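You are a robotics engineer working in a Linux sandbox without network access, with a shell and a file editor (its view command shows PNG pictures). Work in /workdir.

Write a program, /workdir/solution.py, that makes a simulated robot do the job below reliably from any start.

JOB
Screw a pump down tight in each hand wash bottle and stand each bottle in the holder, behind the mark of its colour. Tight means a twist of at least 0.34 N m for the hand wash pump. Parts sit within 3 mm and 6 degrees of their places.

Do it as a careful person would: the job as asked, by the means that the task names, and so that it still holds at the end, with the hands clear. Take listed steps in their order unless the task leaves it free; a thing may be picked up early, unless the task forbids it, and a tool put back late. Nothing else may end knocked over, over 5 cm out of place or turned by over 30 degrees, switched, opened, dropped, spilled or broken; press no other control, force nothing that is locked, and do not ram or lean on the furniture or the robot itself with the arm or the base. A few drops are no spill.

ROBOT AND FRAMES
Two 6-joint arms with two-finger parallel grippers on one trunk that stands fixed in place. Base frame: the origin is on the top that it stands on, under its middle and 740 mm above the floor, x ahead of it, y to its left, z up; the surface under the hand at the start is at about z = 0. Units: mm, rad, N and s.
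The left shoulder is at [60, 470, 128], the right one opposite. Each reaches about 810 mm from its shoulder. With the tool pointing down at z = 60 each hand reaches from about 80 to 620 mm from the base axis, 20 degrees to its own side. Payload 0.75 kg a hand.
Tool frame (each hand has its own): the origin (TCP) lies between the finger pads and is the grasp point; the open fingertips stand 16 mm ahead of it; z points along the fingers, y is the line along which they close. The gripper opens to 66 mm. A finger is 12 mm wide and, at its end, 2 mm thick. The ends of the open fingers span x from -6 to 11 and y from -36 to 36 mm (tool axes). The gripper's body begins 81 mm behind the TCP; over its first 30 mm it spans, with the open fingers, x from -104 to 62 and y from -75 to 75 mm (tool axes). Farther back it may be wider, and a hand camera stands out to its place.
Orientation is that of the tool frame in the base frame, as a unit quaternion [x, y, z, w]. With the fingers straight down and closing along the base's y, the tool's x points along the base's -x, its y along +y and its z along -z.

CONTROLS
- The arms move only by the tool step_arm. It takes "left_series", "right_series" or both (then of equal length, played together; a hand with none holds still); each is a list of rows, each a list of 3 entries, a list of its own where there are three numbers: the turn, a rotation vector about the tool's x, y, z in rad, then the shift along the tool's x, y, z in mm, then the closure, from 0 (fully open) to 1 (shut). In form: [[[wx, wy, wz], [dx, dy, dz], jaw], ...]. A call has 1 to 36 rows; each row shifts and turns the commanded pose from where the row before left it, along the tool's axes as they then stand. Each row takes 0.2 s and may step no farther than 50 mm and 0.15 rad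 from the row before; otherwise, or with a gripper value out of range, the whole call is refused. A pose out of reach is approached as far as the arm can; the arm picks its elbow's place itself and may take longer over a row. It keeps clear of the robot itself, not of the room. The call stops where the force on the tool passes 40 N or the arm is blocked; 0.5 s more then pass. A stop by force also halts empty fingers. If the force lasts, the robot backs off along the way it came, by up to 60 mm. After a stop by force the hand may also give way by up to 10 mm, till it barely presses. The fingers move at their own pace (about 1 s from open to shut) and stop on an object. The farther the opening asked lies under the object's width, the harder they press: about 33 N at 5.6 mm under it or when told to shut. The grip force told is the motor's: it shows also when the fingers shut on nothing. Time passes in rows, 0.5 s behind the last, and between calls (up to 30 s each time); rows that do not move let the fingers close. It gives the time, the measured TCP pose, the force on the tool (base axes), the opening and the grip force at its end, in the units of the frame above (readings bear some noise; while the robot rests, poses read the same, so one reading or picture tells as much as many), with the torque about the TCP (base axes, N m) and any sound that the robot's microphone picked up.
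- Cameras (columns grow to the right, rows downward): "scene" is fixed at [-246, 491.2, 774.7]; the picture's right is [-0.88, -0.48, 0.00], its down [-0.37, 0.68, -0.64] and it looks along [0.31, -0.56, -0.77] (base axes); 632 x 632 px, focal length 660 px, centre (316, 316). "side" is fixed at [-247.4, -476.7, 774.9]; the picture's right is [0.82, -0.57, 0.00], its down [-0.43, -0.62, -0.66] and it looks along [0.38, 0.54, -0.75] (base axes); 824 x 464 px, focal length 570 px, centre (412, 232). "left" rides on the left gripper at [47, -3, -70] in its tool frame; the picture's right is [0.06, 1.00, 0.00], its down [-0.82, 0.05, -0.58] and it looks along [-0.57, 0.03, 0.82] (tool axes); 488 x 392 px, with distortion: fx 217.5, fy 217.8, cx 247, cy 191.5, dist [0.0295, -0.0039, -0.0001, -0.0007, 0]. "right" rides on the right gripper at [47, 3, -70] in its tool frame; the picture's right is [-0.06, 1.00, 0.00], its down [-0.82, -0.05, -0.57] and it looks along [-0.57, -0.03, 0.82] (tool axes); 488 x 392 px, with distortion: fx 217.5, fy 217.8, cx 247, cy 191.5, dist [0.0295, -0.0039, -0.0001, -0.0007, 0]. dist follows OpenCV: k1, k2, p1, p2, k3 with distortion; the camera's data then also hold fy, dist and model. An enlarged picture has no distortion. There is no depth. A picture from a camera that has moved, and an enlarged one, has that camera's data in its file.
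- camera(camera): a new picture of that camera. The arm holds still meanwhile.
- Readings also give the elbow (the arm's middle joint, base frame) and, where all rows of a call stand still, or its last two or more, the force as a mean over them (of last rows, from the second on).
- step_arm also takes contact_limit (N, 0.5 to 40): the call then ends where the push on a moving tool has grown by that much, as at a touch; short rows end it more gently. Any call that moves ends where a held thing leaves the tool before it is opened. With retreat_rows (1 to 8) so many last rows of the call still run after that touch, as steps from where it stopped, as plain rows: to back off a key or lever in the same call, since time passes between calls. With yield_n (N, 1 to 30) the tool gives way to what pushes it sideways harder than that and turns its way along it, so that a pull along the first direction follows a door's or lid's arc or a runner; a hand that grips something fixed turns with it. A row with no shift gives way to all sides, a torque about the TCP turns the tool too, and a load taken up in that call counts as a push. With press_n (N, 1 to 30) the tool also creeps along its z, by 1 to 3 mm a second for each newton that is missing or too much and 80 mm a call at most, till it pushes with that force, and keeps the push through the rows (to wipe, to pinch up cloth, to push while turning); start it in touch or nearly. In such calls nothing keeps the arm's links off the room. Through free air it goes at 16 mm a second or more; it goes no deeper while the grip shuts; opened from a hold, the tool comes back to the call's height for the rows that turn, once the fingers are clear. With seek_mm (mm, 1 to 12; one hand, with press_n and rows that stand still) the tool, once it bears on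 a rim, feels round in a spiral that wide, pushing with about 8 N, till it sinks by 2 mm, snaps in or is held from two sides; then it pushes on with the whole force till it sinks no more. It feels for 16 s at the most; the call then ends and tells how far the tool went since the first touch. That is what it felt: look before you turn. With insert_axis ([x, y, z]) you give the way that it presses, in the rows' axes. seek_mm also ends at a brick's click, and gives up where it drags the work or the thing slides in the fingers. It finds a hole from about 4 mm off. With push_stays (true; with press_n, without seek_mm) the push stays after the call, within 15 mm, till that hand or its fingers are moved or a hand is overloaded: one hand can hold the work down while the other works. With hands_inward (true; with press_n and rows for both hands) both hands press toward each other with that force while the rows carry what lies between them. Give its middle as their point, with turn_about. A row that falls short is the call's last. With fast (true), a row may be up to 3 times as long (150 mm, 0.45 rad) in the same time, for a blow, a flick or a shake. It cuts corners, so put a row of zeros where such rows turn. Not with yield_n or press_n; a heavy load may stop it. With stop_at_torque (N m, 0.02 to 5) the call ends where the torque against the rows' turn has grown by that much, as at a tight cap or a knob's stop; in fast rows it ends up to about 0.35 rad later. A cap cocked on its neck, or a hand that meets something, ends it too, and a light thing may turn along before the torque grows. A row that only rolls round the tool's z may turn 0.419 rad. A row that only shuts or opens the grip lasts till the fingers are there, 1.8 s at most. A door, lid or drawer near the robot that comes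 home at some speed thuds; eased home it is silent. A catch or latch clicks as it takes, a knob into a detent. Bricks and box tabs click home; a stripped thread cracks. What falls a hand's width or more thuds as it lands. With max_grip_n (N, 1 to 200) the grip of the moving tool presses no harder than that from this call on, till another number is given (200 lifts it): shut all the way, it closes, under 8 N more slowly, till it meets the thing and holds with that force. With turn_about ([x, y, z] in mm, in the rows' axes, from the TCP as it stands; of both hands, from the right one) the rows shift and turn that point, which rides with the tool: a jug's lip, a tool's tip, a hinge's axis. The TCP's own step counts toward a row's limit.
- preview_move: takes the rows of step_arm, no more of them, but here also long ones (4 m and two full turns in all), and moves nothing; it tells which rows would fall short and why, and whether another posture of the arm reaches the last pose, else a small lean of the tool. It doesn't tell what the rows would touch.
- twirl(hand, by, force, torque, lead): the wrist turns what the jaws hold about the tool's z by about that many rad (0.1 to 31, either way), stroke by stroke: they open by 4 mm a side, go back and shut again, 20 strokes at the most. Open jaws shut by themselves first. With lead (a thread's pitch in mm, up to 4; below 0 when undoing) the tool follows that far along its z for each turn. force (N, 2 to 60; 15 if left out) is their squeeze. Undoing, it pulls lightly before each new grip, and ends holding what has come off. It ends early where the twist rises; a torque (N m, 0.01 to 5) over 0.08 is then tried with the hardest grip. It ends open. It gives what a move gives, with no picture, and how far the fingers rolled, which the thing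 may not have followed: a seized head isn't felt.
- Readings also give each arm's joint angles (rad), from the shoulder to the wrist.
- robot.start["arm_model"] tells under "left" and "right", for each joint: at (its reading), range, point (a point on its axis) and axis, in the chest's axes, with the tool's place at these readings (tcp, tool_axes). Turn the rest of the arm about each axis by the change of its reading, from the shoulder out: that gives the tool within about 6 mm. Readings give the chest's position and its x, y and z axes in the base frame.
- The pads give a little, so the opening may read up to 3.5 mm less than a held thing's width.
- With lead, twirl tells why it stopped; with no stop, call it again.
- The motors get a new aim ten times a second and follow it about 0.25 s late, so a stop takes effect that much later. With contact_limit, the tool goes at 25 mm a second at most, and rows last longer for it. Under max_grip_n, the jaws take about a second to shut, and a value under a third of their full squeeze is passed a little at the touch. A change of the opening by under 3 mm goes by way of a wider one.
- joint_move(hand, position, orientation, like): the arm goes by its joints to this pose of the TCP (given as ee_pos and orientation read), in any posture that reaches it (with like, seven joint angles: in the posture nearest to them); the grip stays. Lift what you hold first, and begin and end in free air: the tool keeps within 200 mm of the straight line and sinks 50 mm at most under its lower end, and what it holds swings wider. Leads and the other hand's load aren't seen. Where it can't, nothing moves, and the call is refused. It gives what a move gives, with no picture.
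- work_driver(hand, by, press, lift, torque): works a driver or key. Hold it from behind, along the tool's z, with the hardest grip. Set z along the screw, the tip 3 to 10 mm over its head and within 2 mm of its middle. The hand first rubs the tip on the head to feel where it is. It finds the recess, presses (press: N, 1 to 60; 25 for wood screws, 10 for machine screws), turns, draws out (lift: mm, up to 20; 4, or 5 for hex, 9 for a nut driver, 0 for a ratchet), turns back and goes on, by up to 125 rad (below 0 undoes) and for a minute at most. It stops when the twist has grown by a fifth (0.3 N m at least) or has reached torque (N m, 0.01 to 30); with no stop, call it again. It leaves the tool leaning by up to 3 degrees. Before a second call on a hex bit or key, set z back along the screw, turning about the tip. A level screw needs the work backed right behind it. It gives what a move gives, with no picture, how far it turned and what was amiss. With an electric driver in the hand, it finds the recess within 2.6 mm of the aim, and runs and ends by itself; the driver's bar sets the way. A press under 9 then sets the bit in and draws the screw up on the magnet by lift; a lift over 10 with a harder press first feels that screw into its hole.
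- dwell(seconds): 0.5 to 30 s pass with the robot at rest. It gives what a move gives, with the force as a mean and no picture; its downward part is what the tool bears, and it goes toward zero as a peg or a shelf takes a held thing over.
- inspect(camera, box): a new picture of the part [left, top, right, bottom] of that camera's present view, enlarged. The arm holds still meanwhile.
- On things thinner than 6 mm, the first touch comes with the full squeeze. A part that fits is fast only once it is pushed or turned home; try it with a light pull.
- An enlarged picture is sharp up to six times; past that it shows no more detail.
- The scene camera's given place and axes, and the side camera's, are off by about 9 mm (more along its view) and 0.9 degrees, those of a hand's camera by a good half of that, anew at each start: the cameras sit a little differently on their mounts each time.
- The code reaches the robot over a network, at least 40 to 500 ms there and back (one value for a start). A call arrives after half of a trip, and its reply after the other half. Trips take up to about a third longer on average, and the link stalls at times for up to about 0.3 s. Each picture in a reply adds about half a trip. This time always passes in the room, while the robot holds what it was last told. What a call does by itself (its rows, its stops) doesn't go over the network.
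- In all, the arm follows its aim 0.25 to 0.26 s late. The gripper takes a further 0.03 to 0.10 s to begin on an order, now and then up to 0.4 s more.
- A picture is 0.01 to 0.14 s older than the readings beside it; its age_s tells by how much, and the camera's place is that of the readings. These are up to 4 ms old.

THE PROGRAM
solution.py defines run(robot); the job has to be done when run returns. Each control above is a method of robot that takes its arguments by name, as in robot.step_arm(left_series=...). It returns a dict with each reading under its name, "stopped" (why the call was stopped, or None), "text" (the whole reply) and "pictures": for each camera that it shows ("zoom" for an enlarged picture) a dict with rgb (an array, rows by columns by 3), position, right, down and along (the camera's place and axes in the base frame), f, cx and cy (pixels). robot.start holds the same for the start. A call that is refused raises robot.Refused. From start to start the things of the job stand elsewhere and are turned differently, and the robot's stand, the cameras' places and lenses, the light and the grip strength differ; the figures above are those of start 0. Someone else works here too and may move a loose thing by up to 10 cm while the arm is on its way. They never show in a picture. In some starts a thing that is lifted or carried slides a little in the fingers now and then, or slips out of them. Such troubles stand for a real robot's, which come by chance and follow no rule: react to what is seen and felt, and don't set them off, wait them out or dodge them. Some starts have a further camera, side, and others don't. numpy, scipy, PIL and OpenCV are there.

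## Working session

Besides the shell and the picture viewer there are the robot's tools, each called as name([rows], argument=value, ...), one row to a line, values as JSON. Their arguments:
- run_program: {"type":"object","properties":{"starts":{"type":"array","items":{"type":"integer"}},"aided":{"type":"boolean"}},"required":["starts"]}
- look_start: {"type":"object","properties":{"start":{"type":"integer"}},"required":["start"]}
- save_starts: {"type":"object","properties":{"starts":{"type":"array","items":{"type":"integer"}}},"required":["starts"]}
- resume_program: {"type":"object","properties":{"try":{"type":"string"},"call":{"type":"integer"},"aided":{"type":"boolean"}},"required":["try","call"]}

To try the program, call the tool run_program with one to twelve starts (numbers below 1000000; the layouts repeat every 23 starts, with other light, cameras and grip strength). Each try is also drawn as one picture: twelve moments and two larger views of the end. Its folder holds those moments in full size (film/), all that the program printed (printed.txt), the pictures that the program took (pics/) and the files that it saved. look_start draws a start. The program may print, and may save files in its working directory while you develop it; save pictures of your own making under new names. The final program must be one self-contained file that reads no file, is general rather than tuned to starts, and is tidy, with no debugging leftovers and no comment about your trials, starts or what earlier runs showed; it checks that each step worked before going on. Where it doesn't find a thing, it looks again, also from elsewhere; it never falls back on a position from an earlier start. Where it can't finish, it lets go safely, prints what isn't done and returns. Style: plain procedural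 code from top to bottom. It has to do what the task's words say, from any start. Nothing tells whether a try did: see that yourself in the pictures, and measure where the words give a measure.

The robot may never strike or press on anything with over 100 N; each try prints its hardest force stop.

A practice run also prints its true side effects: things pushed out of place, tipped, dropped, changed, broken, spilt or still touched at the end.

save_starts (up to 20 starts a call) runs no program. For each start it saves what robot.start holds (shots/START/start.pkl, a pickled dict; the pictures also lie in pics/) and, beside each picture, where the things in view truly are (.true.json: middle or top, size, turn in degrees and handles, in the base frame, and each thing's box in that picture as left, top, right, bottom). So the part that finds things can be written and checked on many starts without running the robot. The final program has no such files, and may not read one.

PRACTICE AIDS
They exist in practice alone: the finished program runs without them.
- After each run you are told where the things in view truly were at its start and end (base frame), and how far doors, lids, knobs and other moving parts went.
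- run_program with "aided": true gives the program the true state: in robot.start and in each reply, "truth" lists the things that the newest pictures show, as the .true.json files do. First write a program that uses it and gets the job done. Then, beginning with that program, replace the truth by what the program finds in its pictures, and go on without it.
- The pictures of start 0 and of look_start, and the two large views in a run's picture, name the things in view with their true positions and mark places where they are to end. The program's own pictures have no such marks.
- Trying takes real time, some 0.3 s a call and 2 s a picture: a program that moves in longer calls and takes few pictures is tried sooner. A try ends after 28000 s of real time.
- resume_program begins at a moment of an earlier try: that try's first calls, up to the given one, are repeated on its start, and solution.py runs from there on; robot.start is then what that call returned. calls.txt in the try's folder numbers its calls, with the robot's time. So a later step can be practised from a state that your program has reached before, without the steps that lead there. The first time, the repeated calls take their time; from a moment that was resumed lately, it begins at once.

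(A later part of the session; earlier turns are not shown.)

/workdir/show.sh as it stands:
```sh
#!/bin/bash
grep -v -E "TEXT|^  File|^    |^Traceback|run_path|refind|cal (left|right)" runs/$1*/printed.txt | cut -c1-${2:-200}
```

run_program(starts=[8,10])

```text
start 8: the program ran to its end; ended at 1138 s after 614 calls; force stops 0; side effects: none; picture: runs/021_start8/film.png
truly, at the start (base frame, mm): bottle holder middle [184.0, -58.0, 14.0], turned -87.0 degrees; hand wash bottle middle [65.0, -139.0, 56.0], turned -70.0 degrees; hand wash bottle middle [105.0, 128.0, 56.0], turned -34.0 degrees; hand wash pump middle [166.0, 248.0, 11.0], turned -105.0 degrees; hand wash pump middle [126.0, -275.0, 11.0], turned -90.0 degrees; hand wash leaflet middle [386.0, -48.0, 133.0], turned -100.0 degrees
truly, at the end (base frame, mm): bottle holder middle [184.0, -58.0, 14.0], turned -87.0 degrees; hand wash bottle middle [186.0, -11.0, 64.0], turned -93.0 degrees; hand wash bottle middle [192.0, -105.0, 64.0], turned -11.0 degrees; hand wash pump middle [192.0, -118.0, 80.0], turned -88.0 degrees; hand wash pump middle [186.0, -25.0, 80.0], turned -87.0 degrees
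ol's z of: [3.316, -2.618]"]
1112.8 #599    TEXT ["right joints allow a turn about the tool's z of: [3.316, -2.618]"]
1114.0 #600    TEXT ["right joints allow a turn about the tool's z of: [3.316, -2.618]"]
1115.2 #601    TEXT ["right joints allow a turn about the tool's z of: [3.316, -2.618]"]
1116.3 #602    TEXT ["right joints allow a turn about the tool's z of: [3.316, -2.618]"]
1117.5 #602 over [-2.05 -0.91 25.25] F [ 0.7  3.1 -1.6] M [-0.06 -0.04  0.  ] w 30.00 21.80
1117.5 #603    TEXT ["right joints allow a turn about the tool's z of: [3.316, -2.618]"]
1120.0 #603 into [-0.3  -0.95 14.64] F [ 2.1  5.2 -1.6] M [-0.01  0.04  0.03] w 30.00 21.90
1120.0 #604 in hand blue bottle [ 1.08 -0.38 -0.   -0.13 -0.28  0.01] [189.76 -12.17  21.64] 0.89 116 F [ 2.1  5.2 -1.6] M [-0.01  0.04  0.03] w 30.00 21.90
1120.0 #605    TEXT ["right joints allow a turn about the tool's z of: [3.316, -2.618]"]
1122.5 #606    TEXT ["right joints allow a turn about the tool's z of: [3.316, -2.618]"]
1123.6 #607    TEXT ["right joints allow a turn about the tool's z of: [3.316, -2.618]"]
1125.6 #607 down [0.25 0.05 0.78] F [0.  3.5 6.9] M [-0.15 -0.1  -0.1 ] w 30.00 21.90
1125.6 #608    TEXT ["right joints allow a turn about the tool's z of: [3.316, -2.618]"]
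1126.7 #609    TEXT ["right joints allow a turn about the tool's z of: [3.316, -2.618]"]
1127.7 #610    TEXT ["right joints allow a turn about the tool's z of: [3.316, -2.618]"]
1130.8 #611 sight right blue bottle ([187.87 -10.39   7.44] [-0.09  1.81  0.44] 0.85 210)
1130.8 #611 MARK stood blue bottle cpu 75 {'holder': [183.9, -60.0, -0.0], 'leaflet': [386.2, -57.9, -2.4], 'blue bottle': [187.9, -10.4, 7.4], 'purple bottle': [191.4, -106.0, 8.0]}
1130.8 #612    TEXT ["right joints allow a turn about the tool's z of: [4.189, -1.745]"]
1135.6 #613    refind left leaflet ([2.   1.94 1.7 ] 0.85 80)
1135.6 #613    refind left holder ([1.69 2.2  0.33] 0.99 211)
1135.6 #613    refind left blue bottle ([-1.08 -0.57 -0.46] 0.70 235)
1135.6 #613    refind left purple bottle ([ 0.03 -3.86 -1.04] 0.66 198)
1135.6 #614    refind right holder ([-2.38 -2.22 -0.12] 0.97 236)
1135.6 #614    refind right blue bottle ([-1.74 -1.7   0.02] 0.88 195)
1135.6 #614    refind right purple bottle ([-0.54  5.46 -0.  ] 0.70 235)
Both pumps are tight and both bottles stand in the holder.
1135.6 #614 MARK end cpu 78 {'holder': [183.2, -60.0, 0.2], 'leaflet': [388.2, -56.0, -0.7], 'blue bottle': [185.0, -12.7, 7.0], 'purple bottle': [190.9, -104.4, 7.0]}

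start 10: the program ran to its end; ended at 1561 s after 808 calls; force stops 1, the hardest at 40 N; side effects: none; picture: runs/021_start10/film.png
truly, at the start (base frame, mm): bottle holder middle [185.0, 23.0, 14.0], turned -82.0 degrees; hand wash bottle middle [170.0, -152.0, 56.0], turned 174.0 degrees; hand wash bottle middle [15.0, 145.0, 56.0], turned -94.0 degrees; hand wash pump middle [130.0, 207.0, 11.0], turned -89.0 degrees; hand wash pump middle [144.0, -302.0, 11.0], turned -48.0 degrees; hand wash leaflet middle [381.0, 108.0, 133.0], turned -87.0 degrees
truly, at the end (base frame, mm): bottle holder middle [185.0, 23.0, 14.0], turned -82.0 degrees; hand wash bottle middle [182.0, 70.0, 64.0], turned 66.0 degrees; hand wash bottle middle [196.0, -22.0, 64.0], turned -47.0 degrees; hand wash pump middle [198.0, -36.0, 80.0], turned -82.0 degrees; hand wash pump middle [184.0, 56.0, 80.0], turned -82.0 degrees; hand wash leaflet middle [381.0, 108.0, 133.0], turned -87.0 degrees
ut the tool's z of: [0.175, -5.76]", 'stops so far: 1, the hardest at 40 N']
1536.2 #796    TEXT ["right joints allow a turn about the tool's z of: [0.175, -5.76]", 'stops so far: 1, the hardest at 40 N']
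1537.4 #797    TEXT ["right joints allow a turn about the tool's z of: [0.175, -5.76]", 'stops so far: 1, the hardest at 40 N']
1538.6 #797 over [-1.16 -1.21 22.91] F [ 0.9  4.9 -2.9] M [-0.07  0.07 -0.03] w 29.70 32.90
1538.6 #798    TEXT ["right joints allow a turn about the tool's z of: [0.175, -5.76]", 'stops so far: 1, the hardest at 40 N']
1541.3 #798 into [-1.69  0.88 15.98] F [ 2.   8.6 -0.8] M [-0.07 -0.01 -0.03] w 29.70 33.00
1541.3 #799 in hand blue bottle [-0.09 -0.01  0.14 -0.04  0.02  0.15] [179.2   72.6   22.82] 0.73 141 F [ 2.   8.6 -0.8] M [-0.07 -0.01 -0.03] w 29.70 33.00
1541.3 #800    TEXT ["right joints allow a turn about the tool's z of: [0.175, -5.76]", 'stops so far: 1, the hardest at 40 N']
1543.9 #801    TEXT ["right joints allow a turn about the tool's z of: [0.175, -5.76]", 'stops so far: 1, the hardest at 40 N']
1545.9 #801 down [-0.57 -1.72  1.23] F [-0.2 -0.9  2.2] M [-0.12  0.01 -0.01] w 29.70 32.70
1545.9 #802    TEXT ["right joints allow a turn about the tool's z of: [0.175, -5.76]", 'stops so far: 1, the hardest at 40 N']
1547.1 #803    TEXT ["right joints allow a turn about the tool's z of: [0.175, -5.76]", 'stops so far: 1, the hardest at 40 N']
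1548.1 #804    TEXT ["right joints allow a turn about the tool's z of: [0.175, -5.76]", 'stops so far: 1, the hardest at 40 N']
1551.2 #805 sight right blue bottle ([179.48  69.52   7.52] [-0.68 -0.5   0.52] 0.74 203)
1551.2 #805 MARK stood blue bottle cpu 91 {'leaflet': [378.4, 104.1, 0.5], 'holder': [181.7, 23.9, 0.1], 'blue bottle': [179.5, 69.5, 7.5], 'purple bottle': [193.6, -22.0, 7.7]}
1551.2 #806    TEXT ["right joints allow a turn about the tool's z of: [4.189, -1.745]", 'stops so far: 1, the hardest at 40 N']
1559.3 #807    refind left leaflet ([-0.91  0.26  0.81] 0.94 105)
1559.3 #807    refind left holder ([-0.73 -0.06  0.24] 0.92 186)
1559.3 #807    refind left blue bottle ([-1.59 -0.92 -0.5 ] 0.80 234)
1559.3 #807    refind left purple bottle ([-1.68 -3.5  -0.7 ] 0.80 170)
1559.3 #808    refind right purple bottle ([-0.61  5.09 -0.02] 0.73 207)
Both pumps are tight and both bottles stand in the holder.
1559.3 #808 MARK end cpu 93 {'leaflet': [377.5, 104.4, 1.3], 'holder': [180.9, 23.8, 0.3], 'blue bottle': [177.9, 68.6, 7.0], 'purple bottle': [191.3, -20.4, 7.0]}
```

View /workdir/runs/021_start8/film.png

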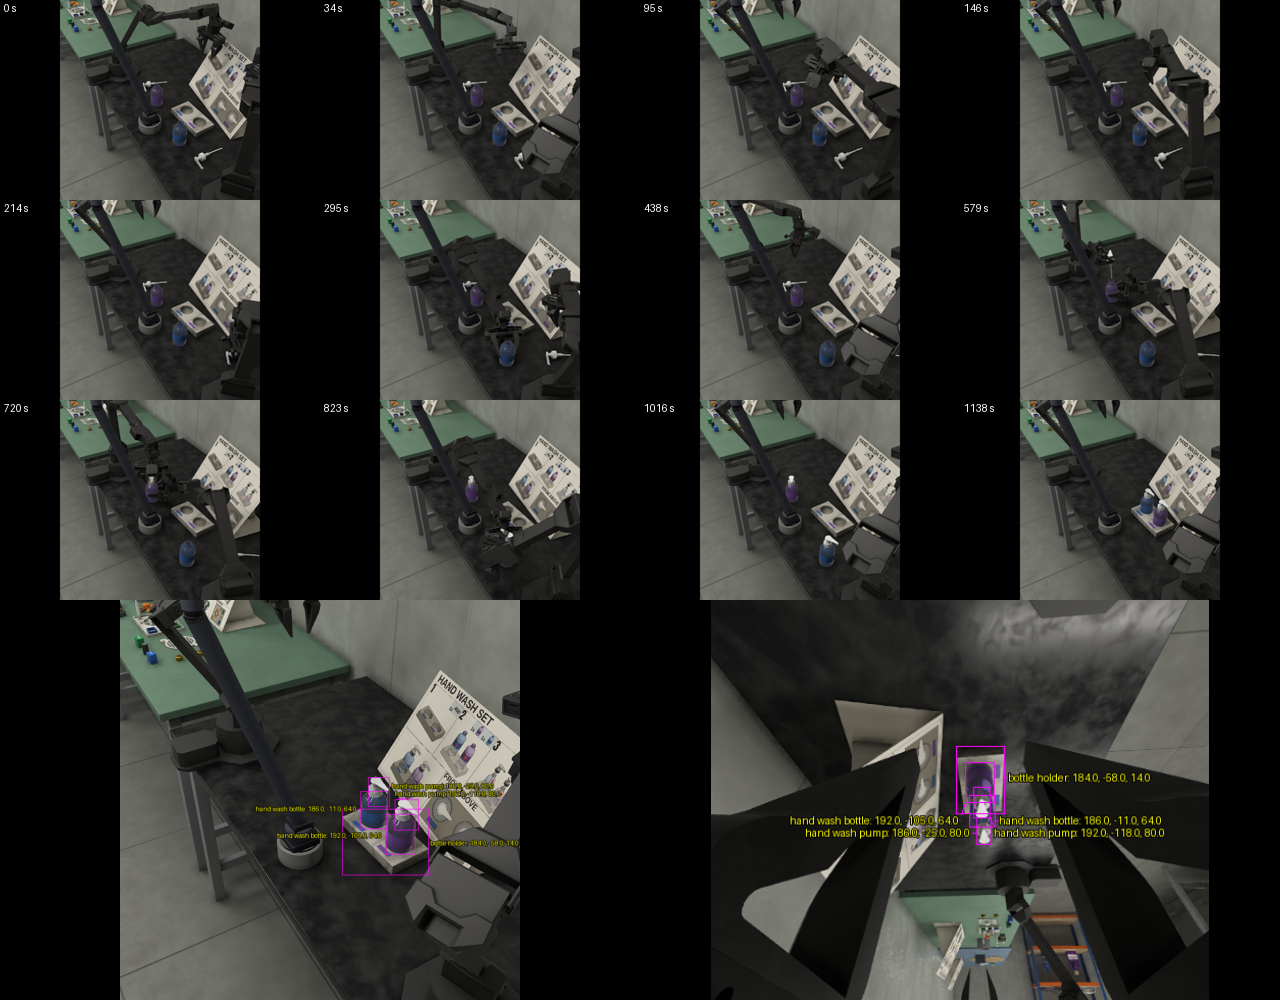

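```bash
cd /workdir && ./show.sh 021_start8 170 | grep -v " roll " | head -150
```

```text
 169.0 #64 MARK surveyed cpu 22 {'holder': [184.3, -58.3, 0.2], 'leaflet': [385.7, -44.8, -1.1], 'blue bottle': [63.6, -139.4, -0.0], 'purple bottle': [106.6, 128.1, -0.0
 169.0 #64 SHIFT second pump right [ 205.  -315.    15.8] 8.00 True
 195.2 #71 sight right second pump ([  89.37 -263.23   16.09] [ 0.35 -2.06  0.22] 0.99 192)
 198.0 #73 sight right second pump ([  89.18 -263.32   15.96] [-0.19 -0.09 -0.13] 1.00 185)
 203.5 #76 at grip [-0.    0.    0.    0.35  0.65  0.58]
 205.6 #78 gripped [-0.01  0.    0.    0.23  2.2   0.04] F [ 0.39  1.25 -0.02] M [-0.08  0.03 -0.02] w 30.10 22.00
 207.6 #80 in hand second pump [-0.54 -0.2   0.37 -0.48  1.64 -0.35] [  89.8  -261.41   23.42] 1.00 150 F [ 0.4  0.2 -1.7] M [ 0.01  0.   -0.01] w 30.10 22.10
 211.8 #82 in hand second pump [ 0.41  0.03  0.13 -0.    0.14  0.01] [ 205.56 -314.28   21.77] 1.00 151 F [-2.4 -0.3 -0.1] M [-0.02 -0.01 -0.01] w 30.10 21.20
 217.3 #85 down [-0.87 -1.74 -0.35] F [-2.5 -2.6 13.7] M [-0.06  0.06  0.03] w 30.10 21.90
 222.9 #89 sight right second pump ([ 204.3  -316.81   15.99] [ 0.17 -0.07  0.19] 0.99 191)
 222.9 #89 STATION blue bottle second pump right [  40. -240.    0.] -1.96
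 229.5 #90 SHIFT blue bottle right [  40. -240.    0.] 8.00 True
 236.2 #95 sight right blue bottle ([  65.88 -140.25   -0.79] [ 2.23 -0.88 -0.76] 0.91 129)
 241.9 #98 sight right blue bottle ([  65.86 -139.86   -0.43] [-0.02  0.39  0.36] 0.99 110)
 246.0 #100 at grip [-0.   -0.   -0.    0.65 -0.2   0.11]
 248.3 #102 gripped [ 0.    0.    0.    0.1  -1.02  0.32] F [-0.64 -2.4  -0.09] M [-0.05  0.06 -0.02] w 24.50 21.60
 250.1 #104 in hand blue bottle [ 0.48 -2.14  0.77  2.12 -0.41 -0.87] [  69.96 -140.2     9.64] 0.93 86 F [ 0.   0.4 -4.1] M [ 0.06 -0.02  0.04] w 24.50 22.10
 255.4 #107 in hand blue bottle [-0.29 -0.27 -0.25  0.26 -0.24 -0.26] [  39.91 -238.93    9.38] 0.93 85 F [ 0.   3.  -1.4] M [ 0.05 -0.04  0.05] w 24.50 21.50
 259.2 #109 down [-2.65  1.95  1.28] F [-2.4  1.3 13.1] M [-0.16  0.04  0.01] w 24.70 22.20
 264.3 #113 sight right blue bottle ([  33.53 -239.09   -0.11] [-3.82 -1.04 -0.11] 0.95 186)
 280.1 #120 sight left blue bottle ([  33.81 -239.69    0.34] [ 0.29 -0.6   0.44] 0.94 127)
 282.9 #122 sight left blue bottle ([  33.83 -240.05    0.42] [ 0.02 -0.36  0.08] 0.93 120)
 287.6 #124 at grip [ 0.    0.    0.   -0.38 -0.5   0.32]
 290.5 #126 gripped [ 0.    0.    0.   -0.45 -0.42  0.5 ] F [-0.2   6.19  1.11] M [-0.08 -0.03 -0.01] w 54.70 21.90
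 290.5 #126 MARK steadied blue bottle cpu 30 {'holder': [184.3, -58.3, 0.2], 'leaflet': [385.7, -44.8, -1.1], 'blue bottle': [33.8, -240.0, 0.4], 'purple bottle': [106.6,
 299.8 #131 sight right second pump ([ 205.02 -316.51   15.95] [ 0.72  0.3  -0.04] 1.00 139)
 304.7 #135 sight right second pump ([ 204.9  -317.24   15.66] [-0.11 -0.73 -0.28] 1.00 123)
 312.3 #140 at grip [-0.    0.    0.    0.86  1.3  -0.15]
 314.6 #142 gripped [-0.    0.    0.    0.39  1.8  -0.34] F [-0.47 -0.72  0.12] M [ 0.03  0.03 -0.09] w 29.90 22.00
 317.5 #144 in hand second pump [ 1.75  0.73 -1.1  -0.45  1.48 -1.03] [ 189.09 -306.43   44.94] 0.99 85 F [ 0.7  0.4 -3.2] M [ 0.05 -0.04  0.01] w 29.90 22.20
 330.2 #147 in hand second pump [ 0.24 -0.    0.03 -0.04  0.03  0.06] [  35.7  -242.25  229.62] 0.98 83 F [ 1.2  0.4 -1.5] M [ 0.06 -0.03  0.  ] w 29.90 21.50
 330.2 #148 neck [-0.59  0.18 -0.68] 0.91 117
 336.4 #152 in hand second pump [ 0.15 -0.17 -0.05 -0.02  0.02  0.08] [  33.72 -242.79  200.51] 0.99 80 F [-0.8 -0.1  1.2] M [-0.1  0.   0. ] w 29.90 22.10
 341.6 #155 in hand second pump [-0.12  0.03 -0.05  0.13  0.01  0.02] [  34.52 -240.19  149.85] 0.92 74 F [0.6 0.7 0.3] M [0.02 0.   0.11] w 29.90 21.90
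 345.0 #157 in hand second pump [1.3  6.81 0.1  0.21 0.1  4.18] [  36.74 -238.23  124.13] 0.99 68 F [-0.4  0.5  1.1] M [-0.06 -0.06 -0.03] w 29.90 22.10
 351.4 #159 in hand second pump [ 0.05  1.32  0.18 -0.5  -0.02 -0.82] [  33.56 -243.29  231.31] 0.99 67 F [-0.8 -0.2 -1.8] M [0.1  0.02 0.01] w 29.90 22.30
 351.4 #160 neck [1.98 0.26 0.1 ] 0.75 91
 356.6 #163 in hand second pump [ 0.22 -0.81 -0.28  0.41  0.07  0.85] [  37.57 -241.86  207.84] 0.97 70 F [ 0.3 -1.2 11.9] M [-0.25 -0.02  0.  ] w 29.90 21.90
 359.3 #165 in hand second pump [ 0.05  0.04 -0.03  0.02  0.04  0.11] [  33.77 -244.04  231.03] 0.96 68 F [-0.9  0.  -1.8] M [ 0.03  0.06 -0.01] w 29.90 22.10
 359.3 #166 neck [ 0.32 -0.17  0.12] 0.59 93
 364.3 #169 in hand second pump [-0.23 -0.17 -0.06  0.01  0.   -0.08] [  34.63 -242.72  203.48] 0.98 69 F [ 0.1 -0.1  1.9] M [ 0.   -0.06  0.05] w 29.90 21.90
 368.3 #171 in hand second pump [ -0.29 -18.94  -0.81   2.86  -0.09  -4.2 ] [  29.82 -242.42  152.86] 1.00 107 F [-1.5  0.1  2.7] M [-0.12  0.08 -0.03] w 29.90 22.00
 373.6 #173 in hand second pump [-0.09 -1.81 -0.03  0.22 -0.15 -0.05] [  34.36 -243.55  230.9 ] 0.94 117 F [ 1.1  0.3 -1.6] M [-0.06  0.09  0.02] w 29.90 21.50
 373.6 #174 neck [ 0.71 -0.75  0.4 ] 0.93 123
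Trouble: the second pump does not go into the blue bottle
 373.6 #174 MARK trouble cpu 33 {'holder': [184.3, -58.3, 0.2], 'leaflet': [385.7, -44.8, -1.1], 'blue bottle': [34.0, -240.6, 0.0], 'purple bottle': [106.6, 128.1, -0.0]
 393.7 #179 down [ 0.38  0.44 -0.24] F [-0.4  0.6  3.2] M [-0.03  0.06 -0.07] w 29.90 22.00
 399.0 #183 sight right second pump ([ 205.72 -316.53   15.83] [0.44 0.27 0.03] 0.99 167)
 424.5 #193 MARK let go cpu 35 {'holder': [184.3, -58.3, 0.2], 'leaflet': [385.7, -44.8, -1.1], 'blue bottle': [34.0, -240.6, 0.0], 'purple bottle': [106.6, 128.1, -0.0],
 424.5 #195 MARK surveyed cpu 36 {'holder': [183.9, -60.0, -0.0], 'leaflet': [386.2, -57.9, -2.4], 'blue bottle': [33.2, -241.2, -0.1], 'purple bottle': [105.6, 128.4, -0
 424.5 #195 SHIFT first pump left [265.  300.   15.8] 8.00 True
 443.6 #204 sight left first pump ([135.22 268.87  15.27] [ 0.05  0.48 -0.62] 0.99 192)
 446.4 #206 sight left first pump ([135.51 268.11  15.57] [ 0.29 -0.77  0.31] 1.00 183)
 454.2 #211 at grip [ 0.    0.    0.    1.49 -0.82  0.15]
 456.5 #213 gripped [-0.    0.   -0.    0.85  0.16  0.44] F [ 0.2  -0.65  0.86] M [ 0.    0.01 -0.06] w 30.10 22.10
 458.2 #215 in hand first pump [ 1.05 -0.43 -0.63 -0.49 -0.25  0.83] [135.56 267.21  24.85] 1.00 149 F [ 0.   0.4 -2.6] M [-0.07 -0.04  0.  ] w 30.10 21.60
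 462.1 #217 in hand first pump [ 0.14  0.03 -0.01 -0.04  0.03  0.05] [264.34 298.57  24.81] 1.00 148 F [-2.2  2.3 -0.7] M [-0.05  0.03 -0.02] w 30.10 22.00
 466.2 #219 down [-1.19 -0.26 -0.19] F [ 0.4 -1.1  2.6] M [0.06 0.   0.07] w 30.10 22.00
 471.2 #223 sight left first pump ([263.63 299.58  16.02] [-0.18 -0.16  0.22] 0.99 192)
 471.2 #223 STATION purple bottle first pump left [100. 165.   0.] 2.47
 477.7 #224 SHIFT purple bottle left [100. 165.   0.] 8.00 True
 483.7 #229 sight left purple bottle ([106.18 126.82  -0.28] [ 0.55 -1.61 -0.25] 0.94 114)
 490.5 #232 sight left purple bottle ([105.93 127.09  -0.42] [-0.25  0.27 -0.14] 0.94 111)
 495.7 #235 at grip [-0.   -0.    0.   -0.12 -0.3  -0.74]
 498.0 #237 gripped [-0.   -0.   -0.   -0.11 -0.53 -0.53] F [-0.14  1.08  1.94] M [-0.17 -0.06  0.04] w 24.60 22.60
 499.8 #239 in hand purple bottle [-0.36 -0.35 -0.71  0.41 -0.88  0.33] [104.61 124.97   9.54] 0.90 87 F [ 0.6 -0.6 -4.4] M [-0.01 -0.01  0.07] w 24.60 21.80
 502.4 #241 in hand purple bottle [-0.18 -0.04 -0.17  0.11 -0.23 -0.13] [ 98.43 162.63   9.73] 0.94 86 F [ 0.3 -3.7 -1.1] M [ 0.06 -0.03  0.  ] w 24.60 22.00
 507.4 #244 down [-0.8   1.89 -0.66] F [0.2 0.9 4.9] M [ 0.02 -0.06 -0.04] w 24.60 21.80
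 513.4 #248 sight left purple bottle ([ 99.59 167.04  -0.36] [ 0.39  0.15 -0.36] 0.96 114)
 533.6 #259 sight right purple bottle ([100.34 167.03  -0.69] [ 0.75 -0.01 -0.33] 0.92 127)
 538.5 #263 sight right purple bottle ([100.13 167.53  -0.49] [-0.21  0.5   0.2 ] 0.89 119)
 542.6 #265 at grip [ 0.   -0.    0.    0.01 -0.65  0.31]
 545.2 #267 gripped [-0.    0.    0.    0.81 -0.08  0.82] F [-0.49 -0.47  0.44] M [ 0.08  0.02 -0.08] w 54.20 22.10
 545.2 #267 MARK steadied purple bottle cpu 49 {'holder': [183.9, -60.0, -0.0], 'leaflet': [386.2, -57.9, -2.4], 'blue bottle': [33.2, -241.2, -0.1], 'purple bottle': [10
 549.4 #270 MOVED second pump [ 306.18 -381.12   15.82]
 555.9 #273 sight left first pump ([264.09 300.03  15.57] [ 0.46  0.44 -0.45] 1.00 140)
 558.5 #275 sight left first pump ([264.45 300.    15.59] [ 0.36 -0.03  0.02] 1.00 120)
 561.5 #276 at grip [-0.   -0.    0.    0.15 -0.2   0.03]
 563.8 #278 gripped [-0.    0.    0.    0.33  0.29  0.99] F [ 0.35 -2.9   2.28] M [-0.05 -0.04  0.06] w 29.90 22.30
 566.7 #280 in hand first pump [ 1.29 -0.04 -0.97 -0.04 -0.19  0.1 ] [246.87 295.27  46.01] 1.00 79 F [ 0.5  0.1 -3.3] M [-0.05 -0.03  0.01] w 29.90 21.70
 579.2 #283 in hand first pump [ 1.56  1.48 -1.34 -2.36  0.17  0.8 ] [ 98.5  166.62 226.12] 0.99 74 F [ 0.1 -1.   1.4] M [-0.06  0.04  0.02] w 29.90 22.20
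 579.2 #284 neck [ 0.24 -0.5  -0.69] 0.84 108
 585.5 #288 in hand first pump [ 0.52  0.16  0.25 -0.06  0.02  0.13] [ 98.36 164.   202.06] 0.97 74 F [-0.6 -0.3  2.7] M [ 0.07 -0.03  0.02] w 29.90 22.00
 591.9 #292 in hand first pump [-0.05  0.45  0.07 -0.13  0.05  0.17] [101.15 167.47 149.8 ] 0.98 71 F [ 0.3 -0.1 -1.8] M [ 0.04  0.03 -0.01] w 29.90 22.30
 598.8 #297 in hand first pump [ 0.08 -0.04  0.01  0.04  0.03 -0.03] [ 99.71 167.26 126.07] 0.99 71 F [-0.2  1.2 -1.7] M [-0.01  0.05  0.  ] w 29.90 22.10
 601.5 #299 in hand first pump [-0.03  0.19  0.01  0.03 -0.01 -0.02] [100.35 167.57 112.34] 0.98 71 F [-0.6 -0.1  0.9] M [ 0.07 -0.05  0.05] w 29.90 22.30
 619.2 #305 sight left purple bottle ([ 99.31 167.25  -0.42] [-1.06  0.21 -0.42] 0.90 155)
 619.2 #305 collar [ 99.1  167.27 111.95] [-0.    0.01  1.  ] 0.99 81
 627.7 #310 at grip [-0.   -0.   -0.   -0.81  1.16  0.01]
 630.0 #312 gripped [-0.   -0.   -0.   -0.76  0.61 -0.18] F [-0.96  3.59  0.13] M [-0.09 -0.08  0.04] w 30.10 22.00
 664.4 #334 sight left purple bottle ([ 98.61 166.98  -0.16] [-0.48 -0.29 -0.16] 0.92 155)
 664.4 #334 collar [ 98.51 167.06 109.24] [-0.    0.01  1.  ] 1.00 75
 672.9 #339 at grip [ 0.    0.   -0.01 -0.24  1.04  0.26]
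 675.2 #341 gripped [ 0.    0.   -0.    0.14  0.38  0.48] F [ 0.34 -1.98  3.64] M [0.   0.02 0.08] w 30.00 22.10
 702.4 #357 sight left purple bottle ([ 98.91 166.61  -0.22] [ 0.4  -0.45 -0.22] 0.92 172)
 702.4 #357 collar [ 98.84 166.72 107.22] [-0. -0.  1.] 1.00 80
 708.5 #360 at grip [-0.   -0.   -0.   -0.53 -0.09 -0.6 ]
 710.6 #362 gripped [ 0.   -0.   -0.   -0.36  0.01 -0.41] F [-0.65  0.23  4.13] M [ 0.04 -0.13 -0.01] w 30.10 22.50
 721.9 #371 sight left purple bottle ([ 98.82 166.64   0.02] [-0.01 -0.08  0.02] 0.91 157)
 721.9 #371 collar [ 99.2  166.64 106.84] [-0.01  0.    1.  ] 1.00 81
 721.9 #371 TIGHT purple bottle 0.52 0.42 106.84
 741.6 #380 MARK fitted purple bottle cpu 56 {'holder': [183.9, -60.0, -0.0], 'leaflet': [386.2, -57.9, -2.4], 'blue bottle': [33.2, -241.2, -0.1], 'purple bottle': [99.2
 741.6 #380 STATION blue bottle second pump right [  33.18 -241.21   -0.  ] -1.97
 751.2 #385 MOVED second pump [ 204.93 -315.07   15.82]
 757.1 #389 sight left blue bottle ([  33.15 -241.48    0.35] [-0.03 -0.27  0.42] 0.92 126)
 761.1 #392 sight left blue bottle ([  32.82 -241.86    1.41] [-0.34 -0.38  1.06] 0.92 132)
 769.3 #397 at grip [-0.    0.    0.01 -0.66  0.53 -1.01]
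 771.9 #399 gripped [-0.    0.   -0.   -0.21  0.39 -0.66] F [0.47 3.61 1.87] M [ 0.05 -0.09 -0.03] w 54.70 21.50
 771.9 #399 MARK steadied blue bottle cpu 59 {'holder': [183.9, -60.0, -0.0], 'leaflet': [386.2, -57.9, -2.4], 'blue bottle': [32.8, -241.9, 1.4], 'purple bottle': [99.2,
 784.6 #407 sight right second pump ([ 205.91 -316.46   15.89] [ 0.98 -1.39  0.07] 1.00 146)
 787.4 #409 sight right second pump ([ 205.76 -316.3    16.3 ] [-0.15  0.16  0.42] 1.00 138)
 792.7 #412 at grip [ 0.    0.   -0.    0.35  0.2  -0.87]
 794.8 #414 gripped [-0.    0.    0.    0.19  0.68 -1.01] F [-0.77 -2.05  0.19] M [0.   0.02 0.05] w 30.50 22.40
 797.8 #416 in hand second pump [-0.4   0.26  0.29 -0.29  0.23  0.19] [ 190.25 -307.24   49.25] 1.00 97 F [ 0.1  0.  -3.5] M [0.05 0.   0.  ] w 30.50 22.20
 809.1 #419 in hand second pump [-0.   -0.08  0.05 -0.04 -0.14  0.11] [  32.67 -244.43  230.84] 0.97 98 F [ 0.8 -0.6 -1.4] M [-0.02 -0.02 -0.08] w 30.50 21.70
 809.1 #420 neck [ 1.32 -0.65 -0.29] 0.92 124
 815.4 #424 in hand second pump [-0.05  0.01  0.01 -0.02  0.02 -0.05] [  33.75 -245.77  202.04] 0.96 98 F [-1.1  0.5  1.9] M [-0.03 -0.08  0.03] w 30.50 21.60
 819.3 #426 in hand second pump [-0.03  0.07 -0.08  0.05  0.   -0.  ] [  33.96 -242.82  149.9 ] 0.92 77 F [-0.3  0.3  2. ] M [-0.07 -0.08 -0.03] w 30.50 22.50
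 822.9 #428 in hand second pump [ 2.02  8.63 -0.51 -0.37  0.45  6.31] [  39.29 -240.35  123.18] 0.94 73 F [-0.4  0.1  1.8] M [-0.01 -0.05 -0.02] w 30.50 22.40
 829.5 #430 in hand second pump [-0.1   3.25  0.18 -0.69  0.16 -1.66] [  32.82 -247.42  231.66] 0.97 75 F [-0.3 -0.6 -1.6] M [0.09 0.03 0.  ] w 30.50 22.10
 829.5 #431 neck [-1.39  0.65 -0.11] 0.71 114
 835.7 #435 in hand second pump [-0.15  0.55 -0.09  0.06 -0.04  0.06] [  34.67 -244.55  204.51] 0.96 71 F [-1.3  0.6  2.5] M [-0.06 -0.05 -0.01] w 30.30 21.50
 839.7 #437 in hand second pump [ -0.04 -19.11  -0.57   3.04  -0.44  -4.73] [  29.4  -244.43  152.9 ] 1.00 101 F [-2.4 -0.4  2.8] M [-0.14  0.06 -0.03] w 30.30 21.80
 845.0 #439 in hand second pump [-0.2  -1.37 -0.04  0.16 -0.08 -0.09] [  35.09 -246.62  232.75] 0.95 115 F [ 1.6 -0.6 -1.8] M [-0.06  0.09  0.04] w 30.30 22.50
 845.0 #440 neck [-1.14 -0.18  0.17] 0.91 126
 850.3 #443 in hand second pump [ 0.01 -0.06  0.02  0.01 -0.   -0.04] [  33.57 -246.87  202.97] 0.93 116 F [0.3 0.7 0.8] M [ 0.   -0.07 -0.02] w 30.30 22.10
 854.3 #445 in hand second pump [-0.17 -0.13 -0.04  0.01 -0.04 -0.02] [  33.84 -243.41  149.86] 0.88 88 F [-1.5 -0.2  1.9] M [ 0.01 -0.09 -0.02] w 30.30 21.90
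 859.3 #448 in hand second pump [-0.02  0.35 -0.14  0.15  0.08  0.17] [  33.14 -242.96  125.63] 0.86 82 F [0.8 0.  1.3] M [-0.02  0.    0.03] w 30.30 21.90
 862.4 #450 in hand second pump [ 0.12  0.23  0.26 -0.06  0.    0.09] [  33.34 -242.71  112.9 ] 0.85 80 F [-1.5  0.5  0.4] M [ 0.13 -0.06  0.05] w 30.30 22.10
 874.2 #455 sight right blue bottle ([  32.38 -242.54   -0.14] [-0.61  0.15 -0.14] 0.96 166)
 874.2 #455 collar [  33.12 -243.34  112.83] [ 0. -0.  1.] 1.00 82
 882.8 #460 at grip [-0.    0.    0.    1.14  0.32 -0.35]
 884.9 #462 gripped [-0.01  0.   -0.    1.15  0.36  0.23] F [-0.54  0.11  4.35] M [-0.16 -0.01 -0.03] w 29.90 21.40
 908.6 #476 sight right blue bottle ([  32.48 -243.76    0.02] [-0.65 -0.42  0.02] 0.83 151)
 908.6 #476 collar [  32.96 -244.19  111.92] [ 0.   -0.03  1.  ] 0.99 76
 917.1 #481 at grip [-0.01  0.   -0.    0.41  0.97  0.42]
 919.3 #483 gripped [-0.01  0.   -0.    0.25  0.45  0.66] F [-0.42 -2.15  0.15] M [ 0.02  0.   -0.04] w 29.80 21.40
 943.0 #497 sight right blue bottle ([  33.12 -241.92   -0.35] [ 0.16  2.27 -0.35] 0.95 166)
 943.0 #497 collar [  33.51 -242.61  109.42] [-0.01 -0.    1.  ] 1.00 80
 946.9 #498 at grip [-0.    0.01 -0.   -0.66 -0.57 -0.37]
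 949.2 #500 gripped [-0.    0.01 -0.   -0.6  -0.73  0.02] F [-0.5   0.73  5.82] M [-0.13  0.12 -0.01] w 29.90 22.10
 978.8 #518 sight right blue bottle ([  32.79 -239.61    0.01] [-0.72  3.    0.01] 0.94 150)
 978.8 #518 collar [  33.35 -239.86  108.17] [ 0.   -0.01  1.  ] 1.00 76
 987.1 #523 at grip [ 0.   -0.   -0.01 -1.05 -0.74 -1.61]
 989.6 #525 gripped [ 0.   -0.   -0.01 -0.56  0.62 -0.01] F [-0.26  2.57  2.36] M [-0.03  0.04 -0.02] w 30.20 21.50
 997.2 #531 sight right blue bottle ([  32.49 -239.49   -0.22] [-0.85  0.36 -0.22] 0.92 155)
 997.2 #531 collar [  33.04 -239.63  107.86] [ 0.   -0.01  1.  ] 1.00 76
 997.2 #531 TIGHT blue bottle 0.57 0.41 107.86
1017.8 #538 MARK fitted blue bottle cpu 66 {'holder': [183.9, -60.0, -0.0], 'leaflet': [386.2, -57.9, -2.4], 'blue bottle': [33.0, -239.6, 0.0], 'purple bottle': [99.2, 1
1017.8 #538 SHIFT purple bottle left [ 191.75 -107.17    7.  ] 41.00 True
```

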